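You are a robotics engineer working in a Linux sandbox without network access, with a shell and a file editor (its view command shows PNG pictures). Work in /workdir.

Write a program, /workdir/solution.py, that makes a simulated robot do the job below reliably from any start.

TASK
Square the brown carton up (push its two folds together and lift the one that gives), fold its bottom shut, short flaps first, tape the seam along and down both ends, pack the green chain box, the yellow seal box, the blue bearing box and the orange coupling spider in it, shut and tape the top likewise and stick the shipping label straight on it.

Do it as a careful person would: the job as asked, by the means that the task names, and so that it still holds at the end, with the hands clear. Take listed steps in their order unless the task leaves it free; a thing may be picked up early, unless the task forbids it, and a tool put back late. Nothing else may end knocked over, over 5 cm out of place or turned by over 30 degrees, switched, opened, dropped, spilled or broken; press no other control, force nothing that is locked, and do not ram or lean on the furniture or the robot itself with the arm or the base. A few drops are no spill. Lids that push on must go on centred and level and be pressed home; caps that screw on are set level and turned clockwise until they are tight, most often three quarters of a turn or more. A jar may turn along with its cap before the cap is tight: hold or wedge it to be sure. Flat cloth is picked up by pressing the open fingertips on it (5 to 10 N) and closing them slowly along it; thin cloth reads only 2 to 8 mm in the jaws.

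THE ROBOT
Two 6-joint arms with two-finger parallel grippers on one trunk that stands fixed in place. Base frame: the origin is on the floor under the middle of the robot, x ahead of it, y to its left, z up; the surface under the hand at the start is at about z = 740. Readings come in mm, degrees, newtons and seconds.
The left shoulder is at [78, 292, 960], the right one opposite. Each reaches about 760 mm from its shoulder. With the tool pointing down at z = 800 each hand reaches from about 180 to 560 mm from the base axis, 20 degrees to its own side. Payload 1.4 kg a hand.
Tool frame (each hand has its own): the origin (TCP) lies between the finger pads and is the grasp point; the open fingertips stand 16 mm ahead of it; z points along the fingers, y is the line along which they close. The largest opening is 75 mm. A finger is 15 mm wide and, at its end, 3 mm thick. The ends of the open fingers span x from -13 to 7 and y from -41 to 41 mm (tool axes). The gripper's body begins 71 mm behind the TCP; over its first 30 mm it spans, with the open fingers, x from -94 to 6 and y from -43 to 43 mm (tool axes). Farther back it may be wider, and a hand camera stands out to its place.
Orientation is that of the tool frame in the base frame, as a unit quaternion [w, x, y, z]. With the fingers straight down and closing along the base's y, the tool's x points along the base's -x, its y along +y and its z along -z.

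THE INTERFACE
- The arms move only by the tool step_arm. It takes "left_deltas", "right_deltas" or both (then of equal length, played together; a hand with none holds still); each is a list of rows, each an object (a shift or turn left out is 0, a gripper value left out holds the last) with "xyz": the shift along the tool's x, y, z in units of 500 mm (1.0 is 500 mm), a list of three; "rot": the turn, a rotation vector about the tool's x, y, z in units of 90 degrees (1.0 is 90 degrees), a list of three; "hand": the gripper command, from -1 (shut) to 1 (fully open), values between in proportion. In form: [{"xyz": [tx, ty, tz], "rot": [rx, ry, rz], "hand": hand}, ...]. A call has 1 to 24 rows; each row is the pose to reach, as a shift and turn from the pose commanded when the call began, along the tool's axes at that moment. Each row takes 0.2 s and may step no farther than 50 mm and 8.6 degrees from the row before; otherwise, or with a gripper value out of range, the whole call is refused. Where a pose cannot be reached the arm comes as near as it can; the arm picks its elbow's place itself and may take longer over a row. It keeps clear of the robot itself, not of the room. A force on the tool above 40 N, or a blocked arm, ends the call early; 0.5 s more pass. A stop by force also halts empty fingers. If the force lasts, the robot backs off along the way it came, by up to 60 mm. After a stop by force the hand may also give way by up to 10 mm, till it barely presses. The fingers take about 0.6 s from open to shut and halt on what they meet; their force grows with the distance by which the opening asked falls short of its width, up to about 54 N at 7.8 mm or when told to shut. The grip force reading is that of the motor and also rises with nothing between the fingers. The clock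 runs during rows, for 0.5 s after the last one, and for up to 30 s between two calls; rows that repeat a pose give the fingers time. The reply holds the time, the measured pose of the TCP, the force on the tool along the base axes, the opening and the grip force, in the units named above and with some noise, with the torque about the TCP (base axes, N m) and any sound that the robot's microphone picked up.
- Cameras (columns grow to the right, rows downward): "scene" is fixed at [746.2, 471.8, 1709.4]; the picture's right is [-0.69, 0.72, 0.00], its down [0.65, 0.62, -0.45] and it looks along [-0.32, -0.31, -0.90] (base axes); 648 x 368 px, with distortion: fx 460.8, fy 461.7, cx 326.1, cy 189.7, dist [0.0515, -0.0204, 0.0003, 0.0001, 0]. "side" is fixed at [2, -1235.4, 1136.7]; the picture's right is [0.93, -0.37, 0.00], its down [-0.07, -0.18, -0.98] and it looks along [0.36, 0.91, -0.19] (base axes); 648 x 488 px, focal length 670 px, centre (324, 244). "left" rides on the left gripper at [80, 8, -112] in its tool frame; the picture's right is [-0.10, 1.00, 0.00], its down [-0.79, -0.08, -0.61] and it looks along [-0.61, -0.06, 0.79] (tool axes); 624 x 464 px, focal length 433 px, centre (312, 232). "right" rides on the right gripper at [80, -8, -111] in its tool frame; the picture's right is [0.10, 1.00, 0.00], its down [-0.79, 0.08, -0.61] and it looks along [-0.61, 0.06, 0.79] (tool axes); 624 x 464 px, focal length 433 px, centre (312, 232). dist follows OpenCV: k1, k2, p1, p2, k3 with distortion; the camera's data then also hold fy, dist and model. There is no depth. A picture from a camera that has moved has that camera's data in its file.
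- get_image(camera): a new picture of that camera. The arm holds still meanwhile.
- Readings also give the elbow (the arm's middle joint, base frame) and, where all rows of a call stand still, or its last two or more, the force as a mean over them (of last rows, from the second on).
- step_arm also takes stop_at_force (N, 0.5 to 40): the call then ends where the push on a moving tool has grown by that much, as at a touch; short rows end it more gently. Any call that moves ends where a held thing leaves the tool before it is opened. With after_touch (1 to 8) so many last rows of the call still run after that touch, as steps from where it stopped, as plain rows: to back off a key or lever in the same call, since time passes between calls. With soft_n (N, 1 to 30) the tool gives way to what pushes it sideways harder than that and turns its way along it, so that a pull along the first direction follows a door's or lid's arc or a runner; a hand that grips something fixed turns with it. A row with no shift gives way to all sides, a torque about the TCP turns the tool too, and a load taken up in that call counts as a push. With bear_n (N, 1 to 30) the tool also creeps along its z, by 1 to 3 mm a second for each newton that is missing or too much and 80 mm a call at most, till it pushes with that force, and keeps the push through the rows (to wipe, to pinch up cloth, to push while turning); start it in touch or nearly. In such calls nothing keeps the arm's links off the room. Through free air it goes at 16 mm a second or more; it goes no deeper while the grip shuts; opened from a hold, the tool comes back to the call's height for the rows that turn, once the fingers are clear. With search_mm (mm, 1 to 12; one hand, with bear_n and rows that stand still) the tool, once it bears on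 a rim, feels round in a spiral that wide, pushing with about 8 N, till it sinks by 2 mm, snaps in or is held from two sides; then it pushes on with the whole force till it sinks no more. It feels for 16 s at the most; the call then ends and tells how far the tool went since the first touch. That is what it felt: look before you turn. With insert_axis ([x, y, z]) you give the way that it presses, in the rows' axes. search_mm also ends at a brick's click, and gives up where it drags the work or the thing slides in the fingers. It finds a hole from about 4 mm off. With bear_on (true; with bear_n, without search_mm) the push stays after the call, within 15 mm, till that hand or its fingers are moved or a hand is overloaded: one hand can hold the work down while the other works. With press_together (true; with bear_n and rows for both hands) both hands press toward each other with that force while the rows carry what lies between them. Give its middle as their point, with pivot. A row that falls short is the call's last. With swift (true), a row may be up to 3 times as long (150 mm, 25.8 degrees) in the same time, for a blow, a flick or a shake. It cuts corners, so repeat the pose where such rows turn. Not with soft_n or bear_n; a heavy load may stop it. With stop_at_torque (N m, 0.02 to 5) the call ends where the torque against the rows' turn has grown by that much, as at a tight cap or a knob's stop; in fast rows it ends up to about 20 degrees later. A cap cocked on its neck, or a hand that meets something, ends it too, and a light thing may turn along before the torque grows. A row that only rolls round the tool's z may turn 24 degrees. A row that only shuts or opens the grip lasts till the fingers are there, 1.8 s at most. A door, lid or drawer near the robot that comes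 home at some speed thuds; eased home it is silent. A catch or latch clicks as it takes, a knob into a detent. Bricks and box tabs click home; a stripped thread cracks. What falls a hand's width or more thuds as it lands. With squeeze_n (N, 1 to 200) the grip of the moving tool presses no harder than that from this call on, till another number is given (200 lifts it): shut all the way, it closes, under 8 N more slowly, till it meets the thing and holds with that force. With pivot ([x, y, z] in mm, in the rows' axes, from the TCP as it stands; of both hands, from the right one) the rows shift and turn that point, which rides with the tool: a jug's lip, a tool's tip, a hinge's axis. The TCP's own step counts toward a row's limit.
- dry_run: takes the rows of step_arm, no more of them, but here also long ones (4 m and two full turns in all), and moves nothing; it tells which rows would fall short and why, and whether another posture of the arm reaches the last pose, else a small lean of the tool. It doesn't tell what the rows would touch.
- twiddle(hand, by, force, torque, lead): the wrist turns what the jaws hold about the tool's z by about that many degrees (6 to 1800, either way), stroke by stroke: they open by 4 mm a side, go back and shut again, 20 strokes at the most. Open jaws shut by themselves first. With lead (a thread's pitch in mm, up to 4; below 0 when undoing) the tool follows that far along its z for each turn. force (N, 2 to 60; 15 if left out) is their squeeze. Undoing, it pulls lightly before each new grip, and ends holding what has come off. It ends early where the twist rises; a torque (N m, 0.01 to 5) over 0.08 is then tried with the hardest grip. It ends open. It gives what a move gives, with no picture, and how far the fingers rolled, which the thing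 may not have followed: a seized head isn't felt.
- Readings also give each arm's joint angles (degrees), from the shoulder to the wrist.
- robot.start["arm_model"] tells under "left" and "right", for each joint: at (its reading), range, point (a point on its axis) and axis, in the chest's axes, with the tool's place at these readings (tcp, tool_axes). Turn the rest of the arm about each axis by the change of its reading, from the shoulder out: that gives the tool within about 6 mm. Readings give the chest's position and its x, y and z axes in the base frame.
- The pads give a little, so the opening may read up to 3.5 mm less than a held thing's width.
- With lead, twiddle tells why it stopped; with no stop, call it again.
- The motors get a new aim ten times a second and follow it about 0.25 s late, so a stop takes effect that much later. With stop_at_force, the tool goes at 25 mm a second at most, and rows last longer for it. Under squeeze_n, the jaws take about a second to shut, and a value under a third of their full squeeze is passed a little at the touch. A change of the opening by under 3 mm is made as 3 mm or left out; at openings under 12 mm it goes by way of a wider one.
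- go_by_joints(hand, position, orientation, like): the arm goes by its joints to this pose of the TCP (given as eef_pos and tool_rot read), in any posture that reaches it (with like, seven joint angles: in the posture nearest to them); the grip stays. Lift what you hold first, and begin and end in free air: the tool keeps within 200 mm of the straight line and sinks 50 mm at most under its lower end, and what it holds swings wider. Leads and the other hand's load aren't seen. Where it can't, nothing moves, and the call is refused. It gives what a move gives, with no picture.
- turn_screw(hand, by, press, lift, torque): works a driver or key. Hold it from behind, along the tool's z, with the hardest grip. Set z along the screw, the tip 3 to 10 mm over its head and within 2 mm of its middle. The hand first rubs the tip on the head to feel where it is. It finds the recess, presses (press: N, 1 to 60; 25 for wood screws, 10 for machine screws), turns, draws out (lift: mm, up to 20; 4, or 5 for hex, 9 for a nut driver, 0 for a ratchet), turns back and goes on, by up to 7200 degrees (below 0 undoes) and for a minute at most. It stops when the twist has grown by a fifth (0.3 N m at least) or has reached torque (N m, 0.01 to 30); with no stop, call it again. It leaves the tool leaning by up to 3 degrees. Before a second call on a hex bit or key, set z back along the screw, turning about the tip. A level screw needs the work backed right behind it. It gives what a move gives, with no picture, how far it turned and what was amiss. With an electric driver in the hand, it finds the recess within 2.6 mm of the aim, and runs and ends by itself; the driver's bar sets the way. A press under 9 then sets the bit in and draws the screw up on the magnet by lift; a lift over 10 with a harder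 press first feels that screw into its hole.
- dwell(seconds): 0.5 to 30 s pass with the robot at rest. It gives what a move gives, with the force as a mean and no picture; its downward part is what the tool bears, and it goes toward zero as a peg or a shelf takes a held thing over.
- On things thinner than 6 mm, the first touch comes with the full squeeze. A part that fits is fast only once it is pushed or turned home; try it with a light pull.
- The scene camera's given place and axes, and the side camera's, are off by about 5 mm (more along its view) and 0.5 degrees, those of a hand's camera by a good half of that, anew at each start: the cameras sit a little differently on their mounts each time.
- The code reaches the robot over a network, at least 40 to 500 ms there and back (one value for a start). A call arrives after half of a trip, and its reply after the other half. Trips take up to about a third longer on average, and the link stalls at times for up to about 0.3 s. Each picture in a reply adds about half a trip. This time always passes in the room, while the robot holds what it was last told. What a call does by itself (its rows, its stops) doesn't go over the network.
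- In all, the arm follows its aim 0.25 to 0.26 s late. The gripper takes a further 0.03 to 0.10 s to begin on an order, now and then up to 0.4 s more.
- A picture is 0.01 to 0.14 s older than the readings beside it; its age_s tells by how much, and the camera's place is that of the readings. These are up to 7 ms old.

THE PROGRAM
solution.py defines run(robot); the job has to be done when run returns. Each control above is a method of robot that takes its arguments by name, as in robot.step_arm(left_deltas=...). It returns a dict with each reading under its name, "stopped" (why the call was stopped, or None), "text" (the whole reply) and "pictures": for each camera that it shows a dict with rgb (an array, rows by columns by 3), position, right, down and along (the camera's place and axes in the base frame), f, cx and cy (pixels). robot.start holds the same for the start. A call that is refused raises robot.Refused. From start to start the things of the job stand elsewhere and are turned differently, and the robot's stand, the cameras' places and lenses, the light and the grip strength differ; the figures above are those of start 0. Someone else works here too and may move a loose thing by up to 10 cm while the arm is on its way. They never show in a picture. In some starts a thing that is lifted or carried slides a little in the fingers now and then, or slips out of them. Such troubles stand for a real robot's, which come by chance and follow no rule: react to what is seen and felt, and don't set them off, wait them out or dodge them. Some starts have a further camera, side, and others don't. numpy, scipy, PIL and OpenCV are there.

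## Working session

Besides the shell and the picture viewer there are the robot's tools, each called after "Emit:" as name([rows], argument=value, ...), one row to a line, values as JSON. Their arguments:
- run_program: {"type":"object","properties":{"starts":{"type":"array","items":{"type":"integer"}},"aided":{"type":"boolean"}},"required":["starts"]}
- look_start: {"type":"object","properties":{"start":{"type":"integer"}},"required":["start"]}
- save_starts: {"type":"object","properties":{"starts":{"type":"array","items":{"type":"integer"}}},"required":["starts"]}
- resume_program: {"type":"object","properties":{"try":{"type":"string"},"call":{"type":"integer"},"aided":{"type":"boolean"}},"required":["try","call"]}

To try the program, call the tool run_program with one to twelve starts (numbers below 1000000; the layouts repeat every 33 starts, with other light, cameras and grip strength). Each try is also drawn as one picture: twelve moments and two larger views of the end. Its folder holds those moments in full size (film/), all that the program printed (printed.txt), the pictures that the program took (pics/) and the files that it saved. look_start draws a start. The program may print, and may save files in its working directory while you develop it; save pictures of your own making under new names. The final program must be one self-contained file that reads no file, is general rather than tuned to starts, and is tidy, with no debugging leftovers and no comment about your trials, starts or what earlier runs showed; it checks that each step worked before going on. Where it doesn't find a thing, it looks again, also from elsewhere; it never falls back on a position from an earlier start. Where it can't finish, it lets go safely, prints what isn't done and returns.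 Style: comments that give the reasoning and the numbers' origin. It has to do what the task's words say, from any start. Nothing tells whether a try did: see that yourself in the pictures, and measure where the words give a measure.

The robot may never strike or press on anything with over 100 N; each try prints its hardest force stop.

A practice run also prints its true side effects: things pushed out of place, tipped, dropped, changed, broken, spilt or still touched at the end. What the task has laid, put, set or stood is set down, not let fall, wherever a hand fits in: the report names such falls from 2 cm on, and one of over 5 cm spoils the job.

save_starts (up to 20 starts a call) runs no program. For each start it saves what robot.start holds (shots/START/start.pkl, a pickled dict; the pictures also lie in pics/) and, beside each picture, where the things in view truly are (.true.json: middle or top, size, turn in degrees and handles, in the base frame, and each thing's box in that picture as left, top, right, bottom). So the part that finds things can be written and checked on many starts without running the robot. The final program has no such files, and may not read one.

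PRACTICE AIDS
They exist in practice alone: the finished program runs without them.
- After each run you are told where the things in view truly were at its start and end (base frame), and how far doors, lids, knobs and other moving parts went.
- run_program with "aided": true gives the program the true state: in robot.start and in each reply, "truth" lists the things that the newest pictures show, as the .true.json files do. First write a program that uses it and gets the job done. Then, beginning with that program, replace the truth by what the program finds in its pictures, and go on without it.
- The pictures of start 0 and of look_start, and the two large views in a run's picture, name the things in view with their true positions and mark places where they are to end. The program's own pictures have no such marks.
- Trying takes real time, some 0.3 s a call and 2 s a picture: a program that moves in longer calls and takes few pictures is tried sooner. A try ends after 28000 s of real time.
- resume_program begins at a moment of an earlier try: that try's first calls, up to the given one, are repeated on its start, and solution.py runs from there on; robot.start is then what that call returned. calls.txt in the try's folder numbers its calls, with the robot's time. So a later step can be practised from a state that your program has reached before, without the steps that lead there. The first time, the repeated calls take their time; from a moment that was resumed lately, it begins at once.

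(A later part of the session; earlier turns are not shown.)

```bash
cd /workdir && cat src/g_handle.py src/m_pack.py src/o_job.py
```

```text
# -------------------------------------------------------- moving loose things

class Grasp:
    """The tool's pose in the axes of the thing that it holds."""

    def __init__(self, p, R):
        self.p, self.R = p, R

    def aim(self, origin, axes, opening=None):
        return Aim(origin + axes @ self.p, axes @ self.R, opening)


def good_grasps(thing, leans=range(-45, 26, 5), rolls=(0, -10, 10), ahead=0):
    """Grasps across a good, with the fingertips 12 mm under its top and `ahead` of its middle."""
    def grasp(towards, R):
        return Grasp(Z * (GOODS[thing.name][3] - 12) + heading(towards) * ahead - R @ FINGERTIP + R @ X * 2, R)

    return [grasp(towards, tool(towards, lean, roll)) for roll in rolls for lean in leans
            for towards in range(0, 360, thing.kind.period)]


def carrying_grasps():
    """Grasps of the gun's handle, as near to its weight as the roll allows, with the camera toward either end."""
    return [Grasp(vec(-88 + min(lean, 0) * 0.8, HANDLE_Y, HANDLE_HEIGHT - 2), tool(towards, lean * cos(towards)))
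            for lean in (15, 25, 35, 45, 0, -15, -30) for towards in (180, 0)]


# With the camera toward the roller, the wrist can follow the whole stroke of the tape.
TAPING_GRASP = Grasp(vec(-85, HANDLE_Y, HANDLE_HEIGHT - 2), tool(0, 15))


def gape(thing):
    return min(75, thing.kind.width + 26)


def ease(rig, arm, thing, poses, grasp):
    """For many poses of a thing: the room (degrees of joint travel or mm, at most 14) that the hand has to take
    it there with this grasp."""
    axes = turn(Z * poses[:, 2:])
    p = np.column_stack([poses[:, :2], np.full(len(poses), TABLE)]) + axes @ grasp.p
    q, spare = arm.ik(np.stack([p, p + 60 * Z]), np.stack([axes @ grasp.R] * 2))
    room = np.minimum(spare.min(0), 14)
    fair = room > 0
    if fair.any():
        gap = rig.clearance(arm, q[:, fair], gape(thing), [thing], REST, low=True).min(0)
        room[fair] = np.minimum(room[fair], gap + 6)
    return room


def usable(rig, arm, thing, grasps):
    """Those grasps that can be made where the thing lies, the easiest and most upright first."""
    rooms = [ease(rig, arm, thing, thing.pose[None], grasp)[0] for grasp in grasps]
    ranks = [room - 4 * grasp.R[2, 2] - 25 * abs(grasp.R[2, 1]) for room, grasp in zip(rooms, grasps)]
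    return [grasps[k] for k in np.argsort(ranks)[::-1] if rooms[k] > 1]


def free_poses(rig, thing, keep_off, side):
    """Poses on one side of the bench in which a thing lies safely, clear of the others and of these boxes."""
    bench = rig.bench
    poses = np.stack(np.meshgrid(np.arange(bench.front + 40, 740, 15), side * np.arange(60, 700, 15),
                                 np.arange(-180, 180, 10 if thing.kind.period == 360 else 15)), -1).reshape(-1, 3)
    poses = poses[bench.bears(poses, 65)]
    outline = np.concatenate([patch(vec(x, y, 10), (length / 2, width / 2), 0, 6)
                              for x, y, length, width, _ in thing.kind.bulk])
    for box, gap in [(box, 14) for box in rig.boxes([thing])] + [(box, 0) for box in keep_off]:
        near = box.distance(np.insert(poses[:, :2], 2, TABLE + 10, 1)) < norm(outline).max() + gap
        points = outline @ np.swapaxes(turn(Z * poses[near, 2:]), 1, 2) + np.insert(poses[near, :2], 2, TABLE, 1)[:, None]
        near[near] = box.distance(points).min(1) < gap
        poses = poses[~near]
    return poses


def plan_move(rig, arm, thing, grasps, keep_off, later):
    """A grasp, and a free pose at which the thing can be set down with it and be taken with one of `later`."""
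    poses = free_poses(rig, thing, keep_off, arm.side)
    poses = poses[np.argsort(norm(poses[:, :2] - thing.pose[:2]))]
    best = (4, None, None)
    for batch in np.array_split(poses, len(poses) // 600 + 1) if len(poses) else ():
        again = np.max([ease(rig, arm, thing, batch, grasp) for grasp in later], 0)
        batch, again = batch[again > 4], again[again > 4]
        for grasp in grasps[:8] if len(batch) else ():
            room = np.minimum(again, ease(rig, arm, thing, batch, grasp))
            if room.max() > best[0] + 1:
                best = room.max(), grasp, batch[room.argmax()]
        if best[0] > 11:
            break
    return best[1:]


def hover(rig, arm, points, R):
    """A picture of points from nearly the posture in which the hand will work there: the arm errs as it will then."""
    for distance in vec(1, 0.85) * (170 + 0.7 * norm(np.ptp(points, axis=0))):
        # Seen 24 degrees off the fingers' line, they are in the upper half of the picture.
        aim = Aim(points.mean(0) - R @ (vec(80, 0, -112) + distance * vec(-sin(24), 0, cos(24))), R, 75)
        spare, gap = rig.room({arm: [aim]})
        if spare > 4 and gap > 15:
            rig.go(arm, aim)
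            return snap(rig, arm)
    return look(rig, arm, points, (240, 360), 60)


def line_up(thing, shot, across):
    """Refine a thing's pose in a picture from just above the grasp, most of all `across`, where the fingers close.
    False if its colour is not there: it may have been moved while the hand came."""
    before, shifts = thing.pose.copy(), np.arange(-20, 21)[:, None] * unit(across * (1, 1, 0))
    thing.pose += shifts[contrast([shot], thing, shifts, 4.0)[0].argmax()]
    if fit([shot], thing, [(thing.pose, vec(3, 3, 2))], (10, 6, 4, 3), 3.0) < 0.4:
        thing.pose[:] = before
    (x, y, *_, top), colour = thing.kind.parts[0], COLOURS[thing.kind.marks[0][0]]
    pixels = project(shot.camera, patch(thing.point(x + 25 * (x < 0), y, top), (14, 5), thing.pose[2]))[0]
    pixels = pixels[lookup(shot.clear, pixels)]
    return len(pixels) < 8 or colour(*shot.sample(shot.hues, pixels[None])[0].T).mean() > 0.25


def pick(rig, arm, thing, grasp):
    """Take a thing and lift it. False if it is not where it was, or was missed."""
    before = thing.pose.copy()
    if not sight(rig, thing, hover(rig, arm, thing.points(), thing.axes @ grasp.R)):
        find(rig, arm, thing)
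        return False
    thing.pose[2] = before[2] + wrap(thing.pose[2] - before[2], thing.kind.period)
    if norm(thing.pose - before) > 25 or ease(rig, arm, thing, thing.pose[None], grasp)[0] < 0:
        return False
    rig.go(arm, grasp.aim(thing.point(z=70), thing.axes, 75))
    if not line_up(thing, snap(rig, arm), arm.pose[1][:, 1]):
        return False
    above, near, at = (grasp.aim(thing.point(z=z), thing.axes, gape(thing)) for z in (60, 26, 0))
    rig.move({arm: above}, 15, hold=1)
    rig.move({arm: near}, 15)
    rig.settle({arm: near}, 2.0, 2)
    if rig.move({arm: at}, 8) and norm(arm.pose[0] - at.p) < 8:
        rig.grip(arm, 0, squeeze_n=thing.kind.squeeze)
        if abs(arm.opening - thing.kind.width) < 7:
            balls = np.concatenate([patch(box.middle, box.half - box.half[2] / 2, thing.pose[2], 3) for box in thing.boxes()])
            radii = np.repeat([box.half[2] * 1.2 for box in thing.boxes()], 9)
            arm.held, arm.grasp, arm.load = thing, grasp, np.column_stack([(balls - at.p) @ at.R, radii])
            thing.home = thing.pose.copy() if thing.home is None else thing.home
            rig.shift({arm: 60 * Z}, 15)
            return True
    rig.grip(arm, gape(thing), squeeze_n=200)
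    rig.shift({arm: 60 * Z}, 15)
    return False


def put(rig, arm, pose):
    """Set the held thing down at a pose on the bench and lift the hand off it."""
    thing, grasp, origin, axes = arm.held, arm.grasp, vec(*pose[:2], TABLE), turn(Z * pose[2])
    rig.go(arm, grasp.aim(origin + 60 * Z, axes))
    thing.pose[:] = pose
    near = grasp.aim(origin + 14 * Z, axes)
    rig.move({arm: near}, 15)
    rig.settle({arm: near}, 2.5, 2)
    rig.move({arm: grasp.aim(origin - 2 * Z, axes)}, 5, hold=1)
    rig.release(arm)
    rig.grip(arm, gape(thing), squeeze_n=200)
    rig.shift({arm: 65 * Z}, 12)


def draw_near(rig, arm, thing, grasps):
    """Drag a thing that no grasp reaches to where one does, with the shut fingertips pressed on its top."""
    find(rig, arm, thing)
    top = thing.point(z=max(part[-1] for part in thing.kind.parts))
    drags = vec(*(heading(angle) * length for length in (40, 70, 110) for angle in range(0, 360, 20)))
    gaps = np.min([box.distance(thing.points() - Z * 10 + drags[:, None, None] * vec(0, 0.3, 0.6, 1)[:, None, None])
                   for box in rig.boxes([thing])], (0, 3))
    drags = drags[(gaps.min(1) >= np.minimum(gaps[:, 0] - 1, 8)) & rig.bench.bears(top + drags, 60)]
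    rooms = np.max([ease(rig, arm, thing, thing.pose + drags, grasp) for grasp in grasps], 0)
    home = bearing(arm.base - top)
    tools = [tool(home + off, -lean, roll) for off, lean, roll in (
        (0, 15, 0), (0, 30, 0), (0, 40, 0), (0, 48, 0), (70, 20, 55), (-70, 20, -55), (70, 20, 65), (-70, 20, -65))]
    for drag in drags[np.argsort(-rooms, kind='stable')[:12]]:
        for R in tools:
            # The soft wrist trails by some 10 mm while it drags.
            end = top + drag + unit(drag) * 10
            way = [at_tip(top + Z * 30, R, 0), at_tip(top, R, 0, -8 * Z), at_tip(end, R, 0, -8 * Z),
                   at_tip(top + drag, R, 0), at_tip(top + drag + Z * 50, R, 0)]
            if min(rig.room({arm: way}, [thing])) > 3:
                thing.home = thing.pose.copy() if thing.home is None else thing.home
                rig.go(arm, way[0])
                rig.settle({arm: way[0]}, 2.5, 2)
                rig.move({arm: way[1:]}, 10)
                thing.pose += drag
                return find(rig, arm, thing)
    raise Trouble(f'the {thing.name} is out of reach')


def set_aside(rig, arm, thing, grasps, keep_off, *wishes):
    """Move a thing to a free place from which it can be taken again; each wish is a list of grasps for that."""
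    for _ in range(6):
        try:
            fit_ones = usable(rig, arm, thing, grasps)
            if not fit_ones:
                draw_near(rig, arm, thing, grasps[:60])
                continue
            grasp, pose = next((plan for plan in (plan_move(rig, arm, thing, fit_ones, keep_off, later)
                                                  for later in wishes) if plan[0]), (None, None))
            if grasp is None:
                break
            if pick(rig, arm, thing, grasp):
                return put(rig, arm, pose)
        except Slipped:
            recover(rig, arm, thing)
    raise Trouble(f'the {thing.name} could not be moved aside')


def recover(rig, arm, thing):
    """Find a thing that has just left the fingers. They stay shut till they are clear of it."""
    rig.shift({arm: 60 * Z})
    find(rig, arm, thing)


def in_the_way(thing, boxes):
    return min(box.distance(thing.points() - 5 * Z).min() for box in boxes) < 0


# ------------------------------------------------------------------- packing

# The hand, 190 mm long and 125 wide, fits into the carton only at its middle, and its wrist motor clears the flaps
# only while the fingers are rolled away from the robot. So the first good is pushed aside, and the others are
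# stacked beside it, out of the short flaps' sweep. Each berth is the height of what the good lies on, the hand's
# lean and roll, the fingertips' place along the carton, and how far from its middle the good is held.
BERTHS = dict(zip(GOODS, ((0, 12, 12, 21, 0), (0, 15, 14, 27, 20), (30, 6, 14, 11, 9), (50, 0, 14, 1, 0))))
FLOOR, RIM = TABLE + 2 * BOARD + 1, TABLE + BOARD + 2 * HINGE[LONG] + FLAP


def packing_heading(rig):
    """The carton's heading for packing: nearly square to the left arm, so that its wrist motor points across."""
    return bearing(rig.bench.spot - rig.left.base) + 81


def in_carton(rig, carton, ahead, outward, z, lean, roll, opening=None):
    towards = carton.lengthwise(packing_heading(rig))
    tip = vec(*carton.pose[:2], z) + heading(towards) * ahead + heading(towards - 90) * outward
    return at_tip(tip, tool(towards, lean, -roll), opening)


def packing_grasps(good):
    """Grasps that leave a good nearly level in its berth, the best first."""
    _, lean, _, _, ahead = BERTHS[good.name]
    return good_grasps(good, [lean + more for more in (0, -5, 5, -10, 10, -15, -20)], [0], ahead)


def look_in(rig, carton):
    """Measure the open carton from above. Returns for each good whose colour shows in it how far outward it reaches."""
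    towards = carton.lengthwise(packing_heading(rig))
    shot = look(rig, rig.left, patch(carton.middle + Z * 80, (LONG / 2, SHORT / 2), towards, 3), (230, 320), 77)
    share, seen = match([shot], carton, 24, 9, 0, upper_flaps(carton, 1.5, 1.5))
    if share > 0.5:
        vars(carton).update(vars(seen))
    else:
        watch(rig, carton, flaps=upper_flaps(carton, 3, 3))
        rig.go(rig.right, REST)
    plan, found = Plan(carton.pose[:2] - 130, carton.pose[:2] + 130, 3.0), {}
    ahead, inward = np.moveaxis((plan.xy - carton.pose[:2]) @ turn(Z * towards)[:2, :2], -1, 0)
    for name, (colour, _, _, height) in GOODS.items():
        cells = plan.share([shot], FLOOR + BERTHS[name][0] + height, COLOURS[colour]) * rectangle(LONG, SHORT)(ahead, inward) > 0
        # 40 cells are a quarter of the smallest good.
        if cells.sum() > 40:
            found[name] = np.percentile(-inward[cells], 95)
    return found


def stow(rig, carton, good):
    """Lower the held good into its berth. Rolled with the hand, it comes down on its edge."""
    arm, (base, lean, roll, ahead, _) = rig.left, BERTHS[good.name]
    _, _, width, height = GOODS[good.name]
    rest = FLOOR + base + (height - 12) * cos(roll) + width / 2 * sin(roll)
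    above, low, at = (in_carton(rig, carton, ahead, 70 * sin(roll), z, lean, roll) for z in (RIM + 50, rest + 15, rest - 2))
    rig.go(arm, above)
    rig.settle({arm: above}, 2.0, 2)
    rig.move({arm: low}, 12)
    rig.settle({arm: low}, 2.0, 2)
    rig.move({arm: at}, 4, hold=1)
    rig.release(arm)
    rig.grip(arm, good.kind.width + 10, squeeze_n=200)
    rig.move({arm: [Aim(at.p - at.R[:, 2] * 16, at.R), in_carton(rig, carton, ahead, 70 * sin(roll), rest + 40, lean, roll), above]}, 12)


def push_aside(rig, carton, good):
    """Push the first good against the near wall with the shut fingertips."""
    arm, (_, lean, _, ahead, _) = rig.left, BERTHS[good.name]
    way = [in_carton(rig, carton, ahead, outward, z, lean, roll, 0) for outward, z, roll in (
        (30, RIM + 30, 20), (35, FLOOR + 60, 22), (57, FLOOR + 36, 26), (57, FLOOR + 14, 26), (18, FLOOR + 14, 15),
        (-21, FLOOR + 14, 4), (-8, FLOOR + 20, 6), (10, FLOOR + 60, 12), (15, RIM + 30, 14))]
    rig.go(arm, way[0])
    rig.move({arm: way[1:3]}, 12)
    rig.settle({arm: way[2]}, 2.0, 2)
    rig.move({arm: way[3:6]}, 7, hold=2)
    rig.move({arm: way[6:]}, 12)


def pack_good(rig, carton, good):
    arm, keep_off = rig.left, [Box(carton.middle, (190, 190, 100))]
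    for _ in range(7):
        grasps = [grasp for grasp in packing_grasps(good) if ease(rig, arm, good, good.pose[None], grasp)[0] > 6]
        try:
            if not grasps:
                set_aside(rig, arm, good, good_grasps(good), keep_off, packing_grasps(good)[:6], packing_grasps(good))
                continue
            if not pick(rig, arm, good, grasps[0]):
                continue
            stow(rig, carton, good)
        except Slipped:
            rig.shift({arm: Z * max(40, RIM + 40 - arm.tip[2])}, 12)
        found = look_in(rig, carton)
        if good.name in found:
            rig.things.remove(good)
            return found[good.name]
        find(rig, arm, good)
    raise Trouble(f'the {good.name} could not be packed')


def pack(rig, carton):
    turn_to(rig, carton, packing_heading(rig))
    rig.go(rig.right, REST)
    look_in(rig, carton)
    for good in [thing for thing in rig.things if thing.name in GOODS]:
        outward = pack_good(rig, carton, good)
        for _ in range(3):
            if good.name == next(iter(BERTHS)) and outward > -12:
                push_aside(rig, carton, good)
                outward = look_in(rig, carton).get(good.name, -50)


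# ------------------------------------------------------------------- the job

def put_gun_back(rig, carton):
    """Return the gun to where it first lay, or as near to it as the carton leaves room."""
    arm, gun = rig.right, rig.gun
    rig.go(rig.left, REST)
    grasps = carrying_grasps()
    homes = gun.home + vec(*((x, y, 0) for y in (0, -15, -30) for x in (0, -15, 15)))
    rooms = np.array([np.minimum(ease(rig, arm, gun, homes, grasp), 6) for grasp in grasps])
    best = rooms.max(0).argmax()
    grasps = [grasp for grasp, room in zip(grasps, rooms[:, best]) if room > rooms.max() - 4]
    for _ in range(6):
        find(rig, arm, gun)
        if norm(gun.pose[:2] - gun.home[:2]) < 40 and abs(wrap(gun.pose[2] - gun.home[2])) < 15:
            return
        both = usable(rig, arm, gun, grasps)
        if not both:
            set_aside(rig, arm, gun, carrying_grasps(), [], grasps)
        elif pick(rig, arm, gun, both[0]):
            put(rig, arm, homes[best])
    raise Trouble('the tape gun could not be put back')


def closing(end):
    return [(f'turn the carton for its {end} short flaps', lambda rig, carton: turn_to(rig, carton, 90)),
            (f'fold the {end} short flaps', fold_short_flaps),
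            (f'turn the carton for its {end} long flaps', lambda rig, carton: turn_to(rig, carton, SEAM)),
            (f'fold the {end} long flaps', fold_long_flaps),
            (f'tape the {end} seam', tape_seam)]


JOB = [('clear the work spot', clear_the_way),
       ('slide the flat carton to it', slide_flat),
       ('square the carton up', square_up),
       ('stand it bottom up', lambda rig, carton: stand(rig, carton, 1)),
       *closing('bottom'),
       ('stand it on its bottom', lambda rig, carton: stand(rig, carton, -1)),
       ('pack the goods', pack),
       *closing('top'),
       ('stick the label on', stick_label),
       ('put the tape gun back', put_gun_back)]


def withdraw(rig):
    """Lift both hands off the work, set down what they carry where it was taken, and bring them to rest."""
    rig.relax(*rig.arms)
    for arm in rig.arms:
        try:
            rig.shift({arm: Z * np.clip(RIM + 40 - arm.tip[2], 0, 160)}, 12)
            if arm.held:
                put(rig, arm, arm.held.pose.copy())
        except Trouble as trouble:
            print(f'While letting go: {trouble}.')
    for arm in rig.arms:
        try:
            rig.go(arm, REST)
        except Trouble as trouble:
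            print(f'While letting go: {trouble}.')


def attempt(rig, step):
    """Do a step. Each one starts from what is seen, so after trouble it can be begun anew."""
    for tries_left in (2, 1, 0):
        try:
            if tries_left < 2:
                withdraw(rig)
                watch(rig, rig.carton, opened=3, flaps=upper_flaps(rig.carton, 12, 12) * (rig.carton.axes[2, 2] ** 2 > 0.5))
            return step(rig, rig.carton)
        except Trouble as trouble:
            if not tries_left:
                raise
            print(f'Trying again: {trouble}.')


def run(robot):
    rig, to_do = Rig(robot), list(JOB)
    try:
        survey(rig)
        while to_do:
            attempt(rig, to_do[0][1])
            to_do.pop(0)
    except (Trouble, robot.Refused) as trouble:
        print(f'Stopped: {trouble}. Not done: ' + '; '.join(name for name, _ in to_do) + '.')
    withdraw(rig)
    for doubt in rig.doubts:
        print(f'Not confirmed: {doubt}.')
```

```bash
cd /workdir && cat src/h_carton.py src/l_tape.py
```

```text
# ------------------------------------------------------- squaring and turning

SEAM = 160.0     # the seam's heading for taping: the one at which the right wrist reaches the whole stroke


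def match(shots, carton, span, swing, opened, flaps):
    """A copy of the carton fitted to the shots, and the share of its edges that they show."""
    seen = carton.moved(carton.pose)
    for shot in shots:
        shot.wobble[:] = 0
    search(shots, seen, span, range(-swing, swing + 1, 3), 3 + span / 70, 12)
    unknowns = [(seen.pose, vec(8, 8, 4)), (seen.opened, opened), (seen.flaps, flaps)]
    unknowns += [(shot.wobble, WOBBLE) for shot in shots]
    share = fit(shots, seen, unknowns, (16, 12, 8, 5, 3, 3))
    for k in np.flatnonzero(np.broadcast_to(flaps, 8) > 10):
        sweep(shots, seen, seen.flaps, k, np.arange(0, 110, 2.5))
        share = fit(shots, seen, unknowns, (5, 3))
    return share, seen


def watch(rig, carton, opened=0.0, flaps=0.0, otherwise=()):
    """Measure the carton's pose with the free hands' cameras, and with it its squareness and flaps, given these
    spreads. If it is not seen at once, it is sought farther afield, and also lying as one of `otherwise`."""
    for span, swing, distance in ((24, 9, (300, 430)), (130, 36, (380, 500)), (220, 90, (420, 560))):
        shots = [look(rig, arm, carton.points(), distance, 40) for arm in rig.arms if not arm.held]
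        share, seen = max((match(shots, guess, span, swing, opened, flaps) for guess in [carton, *otherwise * (span > 24)]),
                          key=lambda found: found[0])
        if share > 0.55:
            vars(carton).update(vars(seen))
            return shots
    raise Trouble('the carton is not seen as it should be')


def roomiest(rig, carton, options):
    """The hands' ways with the most room, each hand's taken from any of the options, and that room.
    15 degrees or mm are as good as more, and then the earlier option wins."""
    def room(ways):
        return min(15, *rig.room(ways, [carton]))

    own = [sorted(({arm: ways[arm]} for ways in options), key=room, reverse=True)[:3] for arm in options[0]]
    best = max(({**a, **b} for a in own[0] for b in own[-1]) if len(own) > 1 else own[0], key=room)
    return best, room(best)


def best_ways(rig, carton, options):
    ways, room = roomiest(rig, carton, options)
    if room < -2:
        raise Trouble('there is no room to work on the carton')
    return ways


def bring(rig, aims):
    """Bring both hands to their aims through free air, in whichever order is free."""
    order = sorted(aims, key=lambda arm: rig.clearance(rig.other(arm), rig.other(arm).q,
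                                                       partner=arm.ik(aims[arm].p, aims[arm].R)[0]), reverse=True)
    first, second = order[0], rig.other(order[0])
    if second not in aims or rig.clearance(second, second.q, partner=first.ik(aims[first].p, aims[first].R)[0]) < 15:
        rig.go(second, REST)
    for arm in order:
        rig.go(arm, aims[arm])


def part(ways, first, last=None):
    """One aim of each hand's way, or a stretch of them."""
    return {arm: way[first] if last is None else way[first:last] for arm, way in ways.items()}


def on_bench(point, R, height):
    """Where the shut fingertips are when their lowest corner is so high above the bench at this point."""
    return vec(*point[:2], TABLE + height + np.abs(R[2, :2]) @ (6, 3))


def touch_bench(rig):
    """Lower both hands till each feels the bench: the calibration leaves its height uncertain by some 6 mm."""
    rig.shift({arm: -3 * Z for arm in rig.arms}, 3, hold=1)
    free = {arm: arm.force[2] for arm in rig.arms}
    for _ in range(8):
        shifts = {arm: -2.5 * Z for arm in rig.arms if arm.force[2] < free[arm] + 3}
        if shifts:
            rig.shift(shifts, 2.5, hold=1)


def sliding(rig, carton, goal, across, pitch):
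    """Ways to slide the flat or the shut carton between the fingertips, set on it along the heading `across`."""
    lengthwise, ways = abs(wrap(across - carton.pose[2], 180)) < 45, {}
    if carton.opened[0] < 45:
        half, level, roll, force = (LONG + SHORT) / 2 if lengthwise else HINGE[LONG] + FLAP, 1, 22, 3
    else:
        half, level, roll, force = SHORT / 2 + BOARD + 3, 62, 32, 6
    for arm in rig.arms:
        def aim(share, off, height, push=0):
            pose = carton.pose + (goal - carton.pose) * share
            line = across + pose[2] - carton.pose[2]
            out, R = heading(line) * arm.side, tool(line + 90, -pitch, roll * arm.side)
            return at_tip(on_bench(pose[:2] + out[:2] * (half + off), R, level + height), R, 0, -out * push)

        ways[arm] = ([aim(0, 16, 50), aim(0, 16, 11), aim(0, 14, 0), aim(0, 0, 0, force)]
                     + [aim(share, 0, 0, force) for share in np.linspace(0, 1, 7)[1:]] + [aim(1, 14, 1), aim(1, 20, 70)])
    return ways


def slide(rig, carton, goal, across):
    ways = best_ways(rig, carton, [sliding(rig, carton, goal, across, pitch) for pitch in (0, 12, 24, 36, -12, -24)])
    bring(rig, part(ways, 0))
    rig.move(part(ways, 1), 15)
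    rig.settle(part(ways, 1))
    if carton.opened[0] < 45:
        touch_bench(rig)
        for arm, aim in part(ways, 2).items():
            rig.correct(arm, Z * (arm.tip[2] + 1.5 - aim.tip[2]))
    rig.move(part(ways, 2), 6)
    rig.move(part(ways, 3), 6, hold=1)
    rig.move(part(ways, 4, -2), 14, hold=1)
    rig.move(part(ways, -2, 99), 12)
    carton.pose = goal
    watch(rig, carton)


def flat_goals(rig, carton):
    """Where the flat carton goes, step by step: it is turned by 45 degrees at a time, and only where its corners
    (219 mm from its middle) miss the card (420 mm behind the bench's edge)."""
    spot, yaw = rig.bench.spot, -90 + wrap(carton.pose[2] + 90)
    turning = vec(min(spot[0], rig.bench.front + 170), spot[1] + 40)
    return [vec(*turning, angle) for angle in (yaw, (yaw - 90) / 2)] * int(abs(yaw + 90) > 40) + [vec(spot[0], spot[1] + 40, -90)]


def clear_the_way(rig, carton):
    """Move the gun and the goods out of the reach of the carton and of the hands that work on it."""
    spot = rig.bench.spot
    keep_off = [Box(spot + (-20, 40, 0), (175, 305, 100))]
    poses = [carton.pose] + flat_goals(rig, carton)
    for a, b in zip(poses, poses[1:]):
        for pose in np.linspace(a, a + (b - a) * (1, 1, 0) + (0, 0, wrap(b[2] - a[2])), 4):
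            keep_off.append(Box((*pose[:2], TABLE), (245 if len(poses) == 2 else 205, 145 if len(poses) == 2 else 190, 100), turn(Z * pose[2])))
    gun, goods = rig.gun, [thing for thing in rig.things if thing.name in GOODS]
    if in_the_way(gun, keep_off):
        set_aside(rig, rig.right, gun, carrying_grasps(), keep_off, [TAPING_GRASP], carrying_grasps()[:8])
    rig.go(rig.right, REST, 75)
    for good in sorted(goods, key=lambda good: norm(good.point() - rig.left.base)):
        if in_the_way(good, keep_off):
            set_aside(rig, rig.left, good, good_grasps(good), keep_off, good_grasps(good, [15], [0]),
                      good_grasps(good, [-30, -15, 0], [0]))


def slide_flat(rig, carton):
    """Bring the flat carton to the work spot, its folds to the sides and its bottom flaps toward the robot."""
    watch(rig, carton)
    for _ in range(6):
        goals = flat_goals(rig, carton)
        goal = goals[0] if len(goals) == 1 or norm(goals[0][:2] - carton.pose[:2]) > 30 else goals[1]
        spin = wrap(goal[2] - carton.pose[2])
        if len(goals) == 1 and norm(goal[:2] - carton.pose[:2]) < 18 and abs(spin) < 6:
            return
        spin = np.clip(spin, -50, 50)
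        across = 90 + wrap(carton.pose[2] + spin / 2, 90) - spin / 2
        slide(rig, carton, vec(*goal[:2], carton.pose[2] + spin), across)
    raise Trouble('the flat carton could not be slid to the work spot')


# -------------------------------------------------------------------- taping

DOWN = 50.0     # how far the tape goes down the end walls; the card shows about 45 mm


class InHand:
    """The gun as it sits in a hand: `slip` holds how far the grasp is shifted and turned, in the gun's axes."""

    def __init__(self, arm, planned):
        self.arm, self.planned, self.slip = arm, planned, np.zeros(6)
        self.beside = []

    @property
    def grasp(self):
        return Grasp(self.planned.p + self.slip[:3], turn(self.slip[3:]) @ self.planned.R)

    def point(self, local):
        (p, R), grasp = self.arm.pose, self.grasp
        return p + R @ grasp.R.T @ (local - grasp.p)

    def blocks(self):
        axes = self.arm.pose[1] @ self.grasp.R.T
        return self.beside + [(self.point(middle - Z * TABLE), axes @ own, half)
                              for middle, own, half in Thing('tape gun').blocks()]

    def measure(self, rig, carton, sides):
        """Measure it against the carton, with both in the other hand's pictures: the tape sticks only within about
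        12 mm of the seam, and the two arms together err as much. False if it is not made out."""
        gun = [self.point(vec(x, y, 29)) for x, y in ((108, -60), (100, -40), (55, -30), (0, -55), (0, 55))]
        points = np.vstack([gun * 2, patch(carton.middle + Z * HINGE[LONG], (LONG / 2, SHORT / 2), carton.lengthwise(0), 3)])
        shots = [look(rig, rig.other(self.arm), points, (330, 440), 20, side) for side in sides]
        for shot in shots:
            shot.hiding = [part[:-len(self.arm.load)] for part in shot.hiding]
        cameras = [(shot.wobble, 4 * WOBBLE) for shot in shots] + [(carton.flaps, upper_flaps(carton, 3, 0))]
        fit(shots, carton, cameras, (24, 16, 10, 6, 4))
        self.beside = []
        for k, span in ((4, 30), (0, 24), (1, 14), (4, 30)):
            sweep(shots, self, self.slip, k, np.arange(-span, span + 1, 2.0))
        slip = [(self.slip, vec(8, 8, 8, 2, 4, 2))]
        share = fit(shots, self, slip, (12, 8, 5, 3), 5.0)
        self.beside = carton.blocks()
        return min(share, fit(shots, self, slip + cameras[:-1], (4, 3, 3), 5.0)) > 0.42


def round_the_spot(rig):
    """What the standing carton and the fingers at it need of the bench."""
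    return [Box(rig.bench.spot, (170, 190, 100))]


def take_gun(rig, gun):
    for _ in range(5):
        try:
            if not usable(rig, rig.right, gun, [TAPING_GRASP]):
                set_aside(rig, rig.right, gun, carrying_grasps(), round_the_spot(rig), [TAPING_GRASP])
            if pick(rig, rig.right, gun, TAPING_GRASP):
                return InHand(rig.right, TAPING_GRASP)
        except Slipped:
            recover(rig, rig.right, gun)
    raise Trouble('the tape gun could not be picked up')


def park_gun(rig, gun):
    _, pose = plan_move(rig, rig.right, gun, [TAPING_GRASP], round_the_spot(rig), carrying_grasps()[:8:2])
    put(rig, rig.right, gun.pose.copy() if pose is None else pose)


class Stroke:
    """The gun's way over the carton. Places are those of the roller's axis: `u` along the seam from its middle,
    `z` above the carton's top. The gun leans toward where it goes; `push` acts that way and `press` downward."""

    END = LONG / 2 + BOARD + ROLLER_RADIUS

    def __init__(self, rig, carton, held):
        self.rig, self.carton, self.held = rig, carton, held
        self.seam = carton.lengthwise(SEAM)
        self.along, self.top = heading(self.seam), carton.middle + Z * (HINGE[LONG] + BOARD)

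    def aim(self, u, z, lean, push=0, press=0):
        axes = frame(np.cross(Z, self.along), x=-Z * cos(lean) - self.along * sin(lean))
        force = self.along * push - Z * press
        # The pads let the roller give way by 1.7 mm a newton, which the readings do not show.
        roller = self.top + self.along * u + Z * z + axes[:, 1] * 1.7 * (force @ axes[:, 1])
        aim = self.held.grasp.aim(roller - axes @ ROLLER, axes)
        aim.pushes = [(roller, force), (roller - axes @ (ROLLER + (20, 10, -29)), Z * GUN_WEIGHT)]
        return aim

    def roll(self, *stages, step=5):
        """Go through the stages and trim out the roller's error across its push. Returns how far it has gone
        beyond the last one along the push."""
        arm = self.rig.right
        if not self.rig.move({arm: [self.aim(*stage) for stage in stages]}, step, hold=1):
            raise Trouble('the tape gun was stopped')
        roller, force = self.aim(*stages[-1]).pushes[0]
        error, way = roller - self.held.point(ROLLER), force / max(norm(force), 0.01)
        self.rig.correct(arm, np.clip(0.6 * (error - way * (error @ way)), -5, 5))
        return -error @ way

    def hold(self, u, aside, tools, opening, touch):
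        """Press the flaps down with the left hand at a point of the top, from the height at which it will `touch`
        them; their springs take about 15 N. Returns its aim there."""
        rig, arm = self.rig, self.rig.left
        point = self.top + self.along * u + heading(self.seam - 90) * aside
        ways = best_ways(rig, self.carton, [
            {arm: [at_tip(point + Z * up, tool(self.seam, -pitch, roll), opening, -Z * force)
                   for up, force in ((touch + 45, 0), (touch + 22, 0), (touch, 0), (touch * 0.7, 6), (0, 17))]}
            for pitch, roll in tools])
        rig.go(arm, ways[arm][0])
        rig.move(part(ways, 1), 12)
        rig.settle(part(ways, 1), 2.0, 2)
        rig.move(part(ways, 2, 5), 7, hold=2)
        # A carton that stands on its flaps sways with the hand, and is led back.
        sway = np.clip(point - arm.tip, -10, 10) * (1, 1, 0) * (self.carton.axes[2, 2] > 0)
        rig.correct(arm, sway + Z * np.clip((arm.force[2] - 20) / 3, -3, 5))
        rig.move(part(ways, 4), 4, hold=1)
        return ways[arm][4]

    def let_go(self, hold):
        """Take the left hand off, away from the gun that leans over it."""
        tip = hold.pushes[0][0]
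        self.rig.move({self.rig.left: [at_tip(tip + self.along * u + Z * up, hold.R) for u, up in ((0, 12), (30, 30), (55, 60))]}, 10)

    def up_the_wall(self):
        u, radius = -self.END, ROLLER_RADIUS
        self.roll((u - 25, -DOWN, 12), step=12)
        self.roll((u - 10, -DOWN, 12))
        # The wall is up to 10 mm from where it is reckoned; the tape is heard ripping off the roll once it sticks.
        self.rig.heard.clear()
        for u in u + vec(0, 4, 8, 12, 16):
            self.roll((u, -DOWN, 12, 3.5))
            if self.rig.hears('rip'):
                break
        u += 2
        self.roll((u, -DOWN / 2, 12, 3.5), step=4)
        # The roller would leap over the edge and leave a gap, so it is lifted over it and set down just behind it.
        edge = u + radius + np.clip(self.roll((u, -4, 12, 3.5), step=4) / 2, -6, 6)
        self.roll((u, 4, 12, 1.5), (u - 4, radius + 6, 12), (edge + 8, radius + 8, 12), step=4)
        for _ in range(4):
            self.top -= Z * self.roll((edge + 8, radius, 12, 0, 3.5), step=3) / 2
            if (self.held.point(ROLLER) - self.top) @ self.along < edge + 11:
                break

    def along_the_top(self, *places):
        for u, lean in places:
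            self.top -= Z * self.roll((u, ROLLER_RADIUS, lean, 0, 4))

    def down_the_wall(self):
        for u in np.arange(-20, 20, 4) + self.END:
            if self.roll((u, ROLLER_RADIUS, 48, 0, 4), step=4) > 9:
                break
        else:
            raise Trouble('the roller does not find the edge')
        # Pushed at the wall, the leaning gun rides up by some 10 mm, and must not get back on the edge.
        u = self.END - 3
        self.roll((u + 5, -18, 48), step=4)
        for z, push in ((-18, 2.5), (-20, 3.5), (-DOWN * 0.7, 3.5), (-DOWN, 3.5)):
            u -= self.roll((u, z, 48, -push), step=4)
        return u

    def cut(self, u):
        """Tip the gun toward the wall till its blade, 25 mm ahead of the roller, parts the tape."""
        for lean in range(44, 19, -4):
            self.rig.heard.clear()
            self.roll((u - ROLLER_RADIUS + max(ROLLER_RADIUS, 25 * cos(lean) - 11 * sin(lean)), -DOWN, lean, -2))
            if self.rig.hears('snap'):
                break
        self.roll((self.END + 30, -30, 30))
        self.roll((self.END + 40, 60, 25), step=15)

    def run(self):
        """One strip, from the far wall to the near one. The left hand holds both flaps shut till the tape does,
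        and then keeps the carton from sliding."""
        rig, ready = self.rig, (-self.END - 25, 25, 12)
        rig.go(rig.right, self.aim(-self.END - 40, 50, 12))
        self.roll(ready)
        self.roll(ready)
        for sides in ((-10, -50), (-30, -70)):
            if self.held.measure(rig, self.carton, self.seam + vec(*sides)):
                break
            self.held.slip[:] = 0
        # The fingers, 62 mm apart, meet the sloping flaps 44 mm from their hinges.
        slope = 90 - self.carton.flaps[upper_flaps(self.carton, 1, 0) > 0].mean()
        hold = self.hold(80, 0, [(35, 0), (45, 0), (25, 0)], 62, min(44 * sin(slope) / cos(slope), 48))
        self.up_the_wall()
        self.along_the_top((-75, 14), (-48, 14), (-21, 14))
        self.let_go(hold)
        hold = self.hold(-10, 58, [(pitch, roll) for pitch in (25, 35, 15) for roll in (24, 32)], 0, 0)
        self.along_the_top((10, 22), (38, 32), (65, 41), (88, 48))
        self.cut(self.down_the_wall())
        self.let_go(hold)


def shows_tape(rig, arm, carton, points, out):
    """Whether the strip covers these points of the face that looks `out`. It is redder and yellower than the card
    beside it by 0.7 to 1.6, but gloss can hide that from one side."""
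    across, shots = heading(carton.lengthwise(SEAM) + 90), []
    while len(points) and len(shots) < 4:
        # The strip is 48 mm wide, and the seam's own crack shows through its middle.
        places = points[:, None] + across * vec(-16, -12, -8, 8, 12, 16, -50, -42, -34, 34, 42, 50)[:, None]
        shot = look(rig, arm, np.vstack([*places[:, [6, 11]], carton.middle + Z * 50]), (260, 400),
                    50 if out is Z else 15, facing=out, unlike=shots)
        fit([shot], carton, [(shot.wobble, 3 * WOBBLE)], (10, 6, 4))
        pixels = project(shot.camera, places.reshape(-1, 3))[0].reshape(len(points), -1, 2)
        warmth = shot.sample(shot.tones, pixels)[..., 1:].sum(-1)
        taped = (np.median(warmth[:, :6], 1) - np.median(warmth[:, 6:], 1) > 0.3) & lookup(shot.clear, pixels).all(1)
        points, shots = points[~taped], shots + [shot]
    return not len(points)


def bare_stretches(rig, carton):
    """Those of the seam and the end walls under it that lack tape."""
    along, top = heading(carton.lengthwise(SEAM)), carton.middle + Z * (HINGE[LONG] + BOARD)
    stretches = {'seam': (rig.left, Z, top + np.linspace(-96, 96, 25)[:, None] * along)}
    for name, arm, out in (('near end', rig.left, along), ('far end', rig.right, -along)):
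        stretches[name] = arm, out, top + out * (LONG / 2 + BOARD) - np.linspace(12, 36, 5)[:, None] * Z
    return [name for name, (arm, out, points) in stretches.items() if not shows_tape(rig, arm, carton, points, out)]


def tape_seam(rig, carton):
    gun, longs = rig.gun, upper_flaps(carton, 1, 0) > 0
    for _ in range(3):
        rig.go(rig.left, REST)
        held = take_gun(rig, gun)
        Stroke(rig, carton, held).run()
        park_gun(rig, gun)
        carton.flaps[longs] = 90
        watch(rig, carton)
        bare = bare_stretches(rig, carton)
        if not bare:
            break
        if 'seam' in bare:
            watch(rig, carton, flaps=12 * longs)
    if carton.flaps[longs].max() < 80:
        raise Trouble('the tape does not hold the flaps')
    carton.flaps[upper_flaps(carton, 1, 1) > 0] = 90
    rig.doubts += [f'tape on the {stretch} at the {"bottom" if carton.axes[2, 2] > 0 else "top"}' for stretch in bare]
```

```bash
cd /workdir && cat src/z_dev.py dev/all.py dev/sum.sh dev/tsight.py | cut -c1-200; ls runs | tail -8; nproc
```

```text
import pickle,os,io,time,traceback
np.set_printoptions(precision=1,suppress=True,linewidth=200)
LOG=open('log.txt','w'); T0=time.time()
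def P(*a): print(*a,file=LOG,flush=True)
class Counted:
    def __init__(s,r,n=0): s._r=r; s.n=n; s.start=r.start; s.Refused=r.Refused; s.truth={t['name']:t for t in r.start.get('truth',[])}; s.fresh=dict(s.truth); s.t=r.start.get('time_s',0)
    def __getattr__(s,k):
        f=getattr(s._r,k)
        def g(**a):
            s.n+=1; r=f(**a); T={t['name']:t for t in r.get('truth',[])}
            if k!='get_image' and 'left_eef_pos' in r:
                s.t=r['time_s']
                ex={k_[:40]:v for k_,v in r.items() if not k_.startswith(('left_','right_','chest','left joints','right joints','hardest','stops so')) and k_ not in('arm_model','time_s','text','pictur
                who='/'.join(fr.name for fr in traceback.extract_stack()[:-1] if fr.name not in('run','play','g','<module>','<listcomp>') and 'solution' in fr.filename)[-60:]
                with open('trace.txt','a') as f_: print(s.n,round(r['time_s']),who,*[f"{h[0].upper()}{np.round(r[h+'_eef_pos']).astype(int)} F{np.round(r[h+'_force']).astype(int)} g{r[h+'_grip_width']
                if r.get('stopped') or (ex and not(list(ex)==['heard'] and set(ex['heard'].split(', '))<={'rip','snap'})): P(' !',s.n,who[-40:],(r.get('stopped') or '')[:70],str(ex or '')[:130])
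            s.truth.update(T); s.fresh=dict(s.fresh,**T) if k=='get_image' else T
            return r
        return g
class Pk(pickle.Pickler):
    def persistent_id(s,o):
        if isinstance(o,Counted): return 'ROBOT'
        if isinstance(o,type) and o.__name__ in('Rig','Arm','Box','Thing','Carton','Bench','Grasp','Aim','Shot') : return o.__name__
def dump(o,f):
    with open(f,'wb') as f: Pk(f).dump(o)
def load(f,robot=None):
    u=pickle.Unpickler(open(f,'rb')); u.persistent_load=lambda k: robot if k=='ROBOT' else globals()[k]; return u.load()
def mark(rig,name):
    rig.wait(0.5); rep,rig.reply=rig.reply,{}; dump((rig.robot.n,rig,rig.robot.truth),name+'.pkl'); rig.reply=rep
    P('MARK',name,rig.robot.n,'t=%.0f real=%.0f'%(rig.robot.t,time.time()-T0))
_snap=snap
def snap(rig,arm):
    s=_snap(rig,arm)
    with open('shots.pkl','ab') as f: pickle.dump((rig.robot.n,arm.name,s.reading,cv2.imencode('.jpg',s.rgb,[1,97])[1],s.hiding),f)
    return s
def spy(name,show):
    f=globals()[name]
    def g(*a,**k):
        r=f(*a,**k); P('  ',name,a[0].robot.n if isinstance(a[0],Rig) else '',show(r,*a,**k)); return r
    globals()[name]=g
def tr(rig,name):
    t=rig.robot.truth.get({'tape gun':'red tape gun','label feeder':'shipping label'}.get(name,name)); 
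    return (np.round(t.get('centre',t.get('top'))).astype(int).tolist(),t['yaw']) if t else ''
def angles(rig):
    return ' '.join(''.join(w[0] for w in n.split()[2:])+f"={t['now']:.0f}" for n,t in sorted(rig.robot.truth.items()) if 'now' in t and 'carton' in n and (abs(t['now'])>2.5) and ('flap' in n or 'left
_fit=fit; SHARE=[0]
def fit(*a,**k): SHARE[0]=_fit(*a,**k); return SHARE[0]
spy('sight',lambda r,rig,t,s:f'{t.name[:6]} {r} {SHARE[0]:.2f} {t.pose} {tr(rig,t.name)}')
spy('pick',lambda r,rig,a,t,g:f'{t.name[:6]} {r} g{a.opening:.0f}')
spy('put',lambda r,rig,a,p:f'{p}')
spy('watch',lambda r,rig,c,*a,**k:f'{SHARE[0]:.2f} {c.pose} op{c.opened} {np.round(c.flaps).astype(int) if c.flaps.any() else ""} | {angles(rig)}')
FROM=None; UNTIL=None
def run(robot):
    r=Counted(robot)
    try:
        if FROM:
            r.n,rig,T=load('/workdir/runs/'+FROM+'.pkl',r); r.truth=dict(T,**r.truth); rig.reply={}
            for a in rig.arms: a.adrift=getattr(a,'adrift',True)
        else: rig=Rig(r)
        main(rig)
    except Exception:
        P(traceback.format_exc()[-700:])
        try: mark(rig,'crash')
        except Exception: pass
def steps(rig,*L):
    for f in L:
        f(rig,*rig.things[-1:]); mark(rig,f.__name__)
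def verbose(show):
    """log a line after every play()"""
    f=Rig.play
    def g(rig,*a,**k):
        r=f(rig,*a,**k); who=[fr.name for fr in traceback.extract_stack()[:-1] if 'solution' in fr.filename and fr.name not in('move','g','shift','grip')][-1]
        if who not in('go',): P('   ',rig.robot.n,who,show(rig))
        return r
    Rig.play=g
def peek(rig,cam='scene'):
    rig.robot.get_image(camera=cam); c=rig.robot.truth.get('brown carton',{}); return f"{np.round(c.get('centre',0)).astype(int)} {angles(rig)}"
def gunlog():
    f=Stroke.roll
    def roll(s,*a,**k):
        rig=s.rig; n=len(rig.heard); e=f(s,*a,**k); r=s.held.point(ROLLER)-s.carton.middle-Z*(HINGE[LONG]+BOARD)
        P('     roll',rig.robot.n,np.round(a[-1]).astype(int).tolist(),np.round([r@s.along,r@heading(s.seam-90),r[2]]).astype(int).tolist(),round(e),*rig.heard[n:])
        return e
    Stroke.roll=roll
_measure=InHand.measure
def measure(s,rig,*a):
    r=_measure(s,rig,*a); P('   measure',rig.robot.n,r,'%.2f'%SHARE[0],s.slip); return r
InHand.measure=measure
spy('bare_stretches',lambda r,*a:r)
spy('roomiest',lambda r,*a:round(r[1])) if 0 else 0
spy('look_in',lambda r,*a:{k[:4]:round(v) for k,v in r.items()})
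spy('draw_near',lambda r,rig,a,t,g:t.name)
spy('push_folds',lambda r,rig,c,t:f'tilt {t} {r}')
spy('stuck_label',lambda r,rig,c:f'{SHARE[0]:.2f} {r and r.pose} {label_place(c)} {tr(rig,"label feeder")}')
_pm=Pinched.measure
def pm(s,rig):
    r=_pm(s,rig); P('   pinched',rig.robot.n,r,'%.2f'%SHARE[0],s.slip,tr(rig,'label feeder')); return r
Pinched.measure=pm
_run=Stroke.run
def srun(s):
    rig=s.rig; f=s.roll; L=[]
    def roll(*a,**k):
        n=len(rig.heard); e=f(*a,**k); r=s.held.point(ROLLER)-s.carton.middle-Z*(HINGE[LONG]+BOARD); h=' '.join(rig.heard[n:])
        L.append('%d/%d/%d'%(r@s.along,r@heading(s.seam-90),r[2])+'*'*h.count('rip')+'S'*h.count('snap')); return e
    s.roll=roll
    try: _run(s)
    finally: P('   stroke',rig.robot.n,*L[3:14]); P('         ',*L[14:])
Stroke.run=srun
print=lambda *a,_p=print,**k: _p(*a,**k) if 'file' in k else (_p(*a),P('PRINT',*a))
def main(rig):
    if not FROM: survey(rig); rig.k=0; P(vars(rig.bench),rig.carton.pose); mark(rig,'k0')
    if rig.carton is None: rig.gun,rig.feeder,*_,rig.carton=rig.things
    while rig.k<(UNTIL or len(JOB)):
        P('##',rig.k,JOB[rig.k][0]); attempt(rig,JOB[rig.k][1]); rig.k+=1; mark(rig,f'k{rig.k}')
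    withdraw(rig); P('DONE',rig.doubts,peek(rig))
_lu=line_up
def line_up(t,*a):
    p=t.pose.copy(); r=_lu(t,*a); P('   line_up',r,'%.2f'%SHARE[0],t.pose-p); return r
#!/bin/bash
# short summary of the last run (or run $1): steps reached, prints, stops, end
n=${1:-$(basename $(ls -d /workdir/runs/* | tail -1) | cut -c1-3)}
for d in /workdir/runs/${n}_*; do echo "== $(basename $d) $(grep MARK $d/log.txt | awk '{printf "%s:%s ",$2,$3}') $(grep MARK $d/log.txt | tail -1 | cut -d' ' -f4-)"; grep '^ !\|PRINT\|DONE\|Error\|Tr
# replays the sightings of logged runs with the present finder
import sys; sys.path.insert(0,'dev')
from v import *
import re,ast
for d in sys.argv[1:]:
    rig=load(d+'/k0'); sh=shots(d,rig); res=[]; marks=[(int(l.split()[2]),l.split()[1]) for l in open(f'runs/{d}/log.txt') if l.startswith('MARK k')]
    b=S.bench_edges([s for n,s in sh.items() if marks[0][0]-56<n<marks[0][0]]); 
    for l in open(f'runs/{d}/log.txt'):
        m=re.match(r'   sight (\d+) (......) (True|False) (\S+) \[(.*?)\] (.*)',l)
        if not m or not m[6].strip() or m[2] in('tape g','label '): continue
        n=int(m[1]); r=load(d+'/'+[k for c,k in marks if c<n][-1]); r.left,r.right=r.arms=rig.arms; r.bench=S.Bench(*b)
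        t=[t for t in r.things if t.name.startswith(m[2].strip())]
        if not t: continue
        t=t[0]; T,yaw=ast.literal_eval(m[6]); t.pose[:]=T[0]+10,T[1]-10,yaw+5
        r.things=[x for x in r.things if x is t or x.name=='carton']
        if not sh[n].shows(t.point(z=20)[None],sh[n].camera)[0]: continue
        ok=S.sight(r,t,sh[n]); res.append(m[2][0]+m[3][0]+('T' if ok else 'F')+('!%d@%d'%(S.norm(t.pose[:2]-T[:2]),n) if ok and S.norm(t.pose[:2]-T[:2])>25 else '')+('' if ok else str(n)))
    print(d,np.array(b),*res)
065_start17
066_start17
067_start1
067_start12
067_start20
067_start29
067_start3
067_start6
2
```

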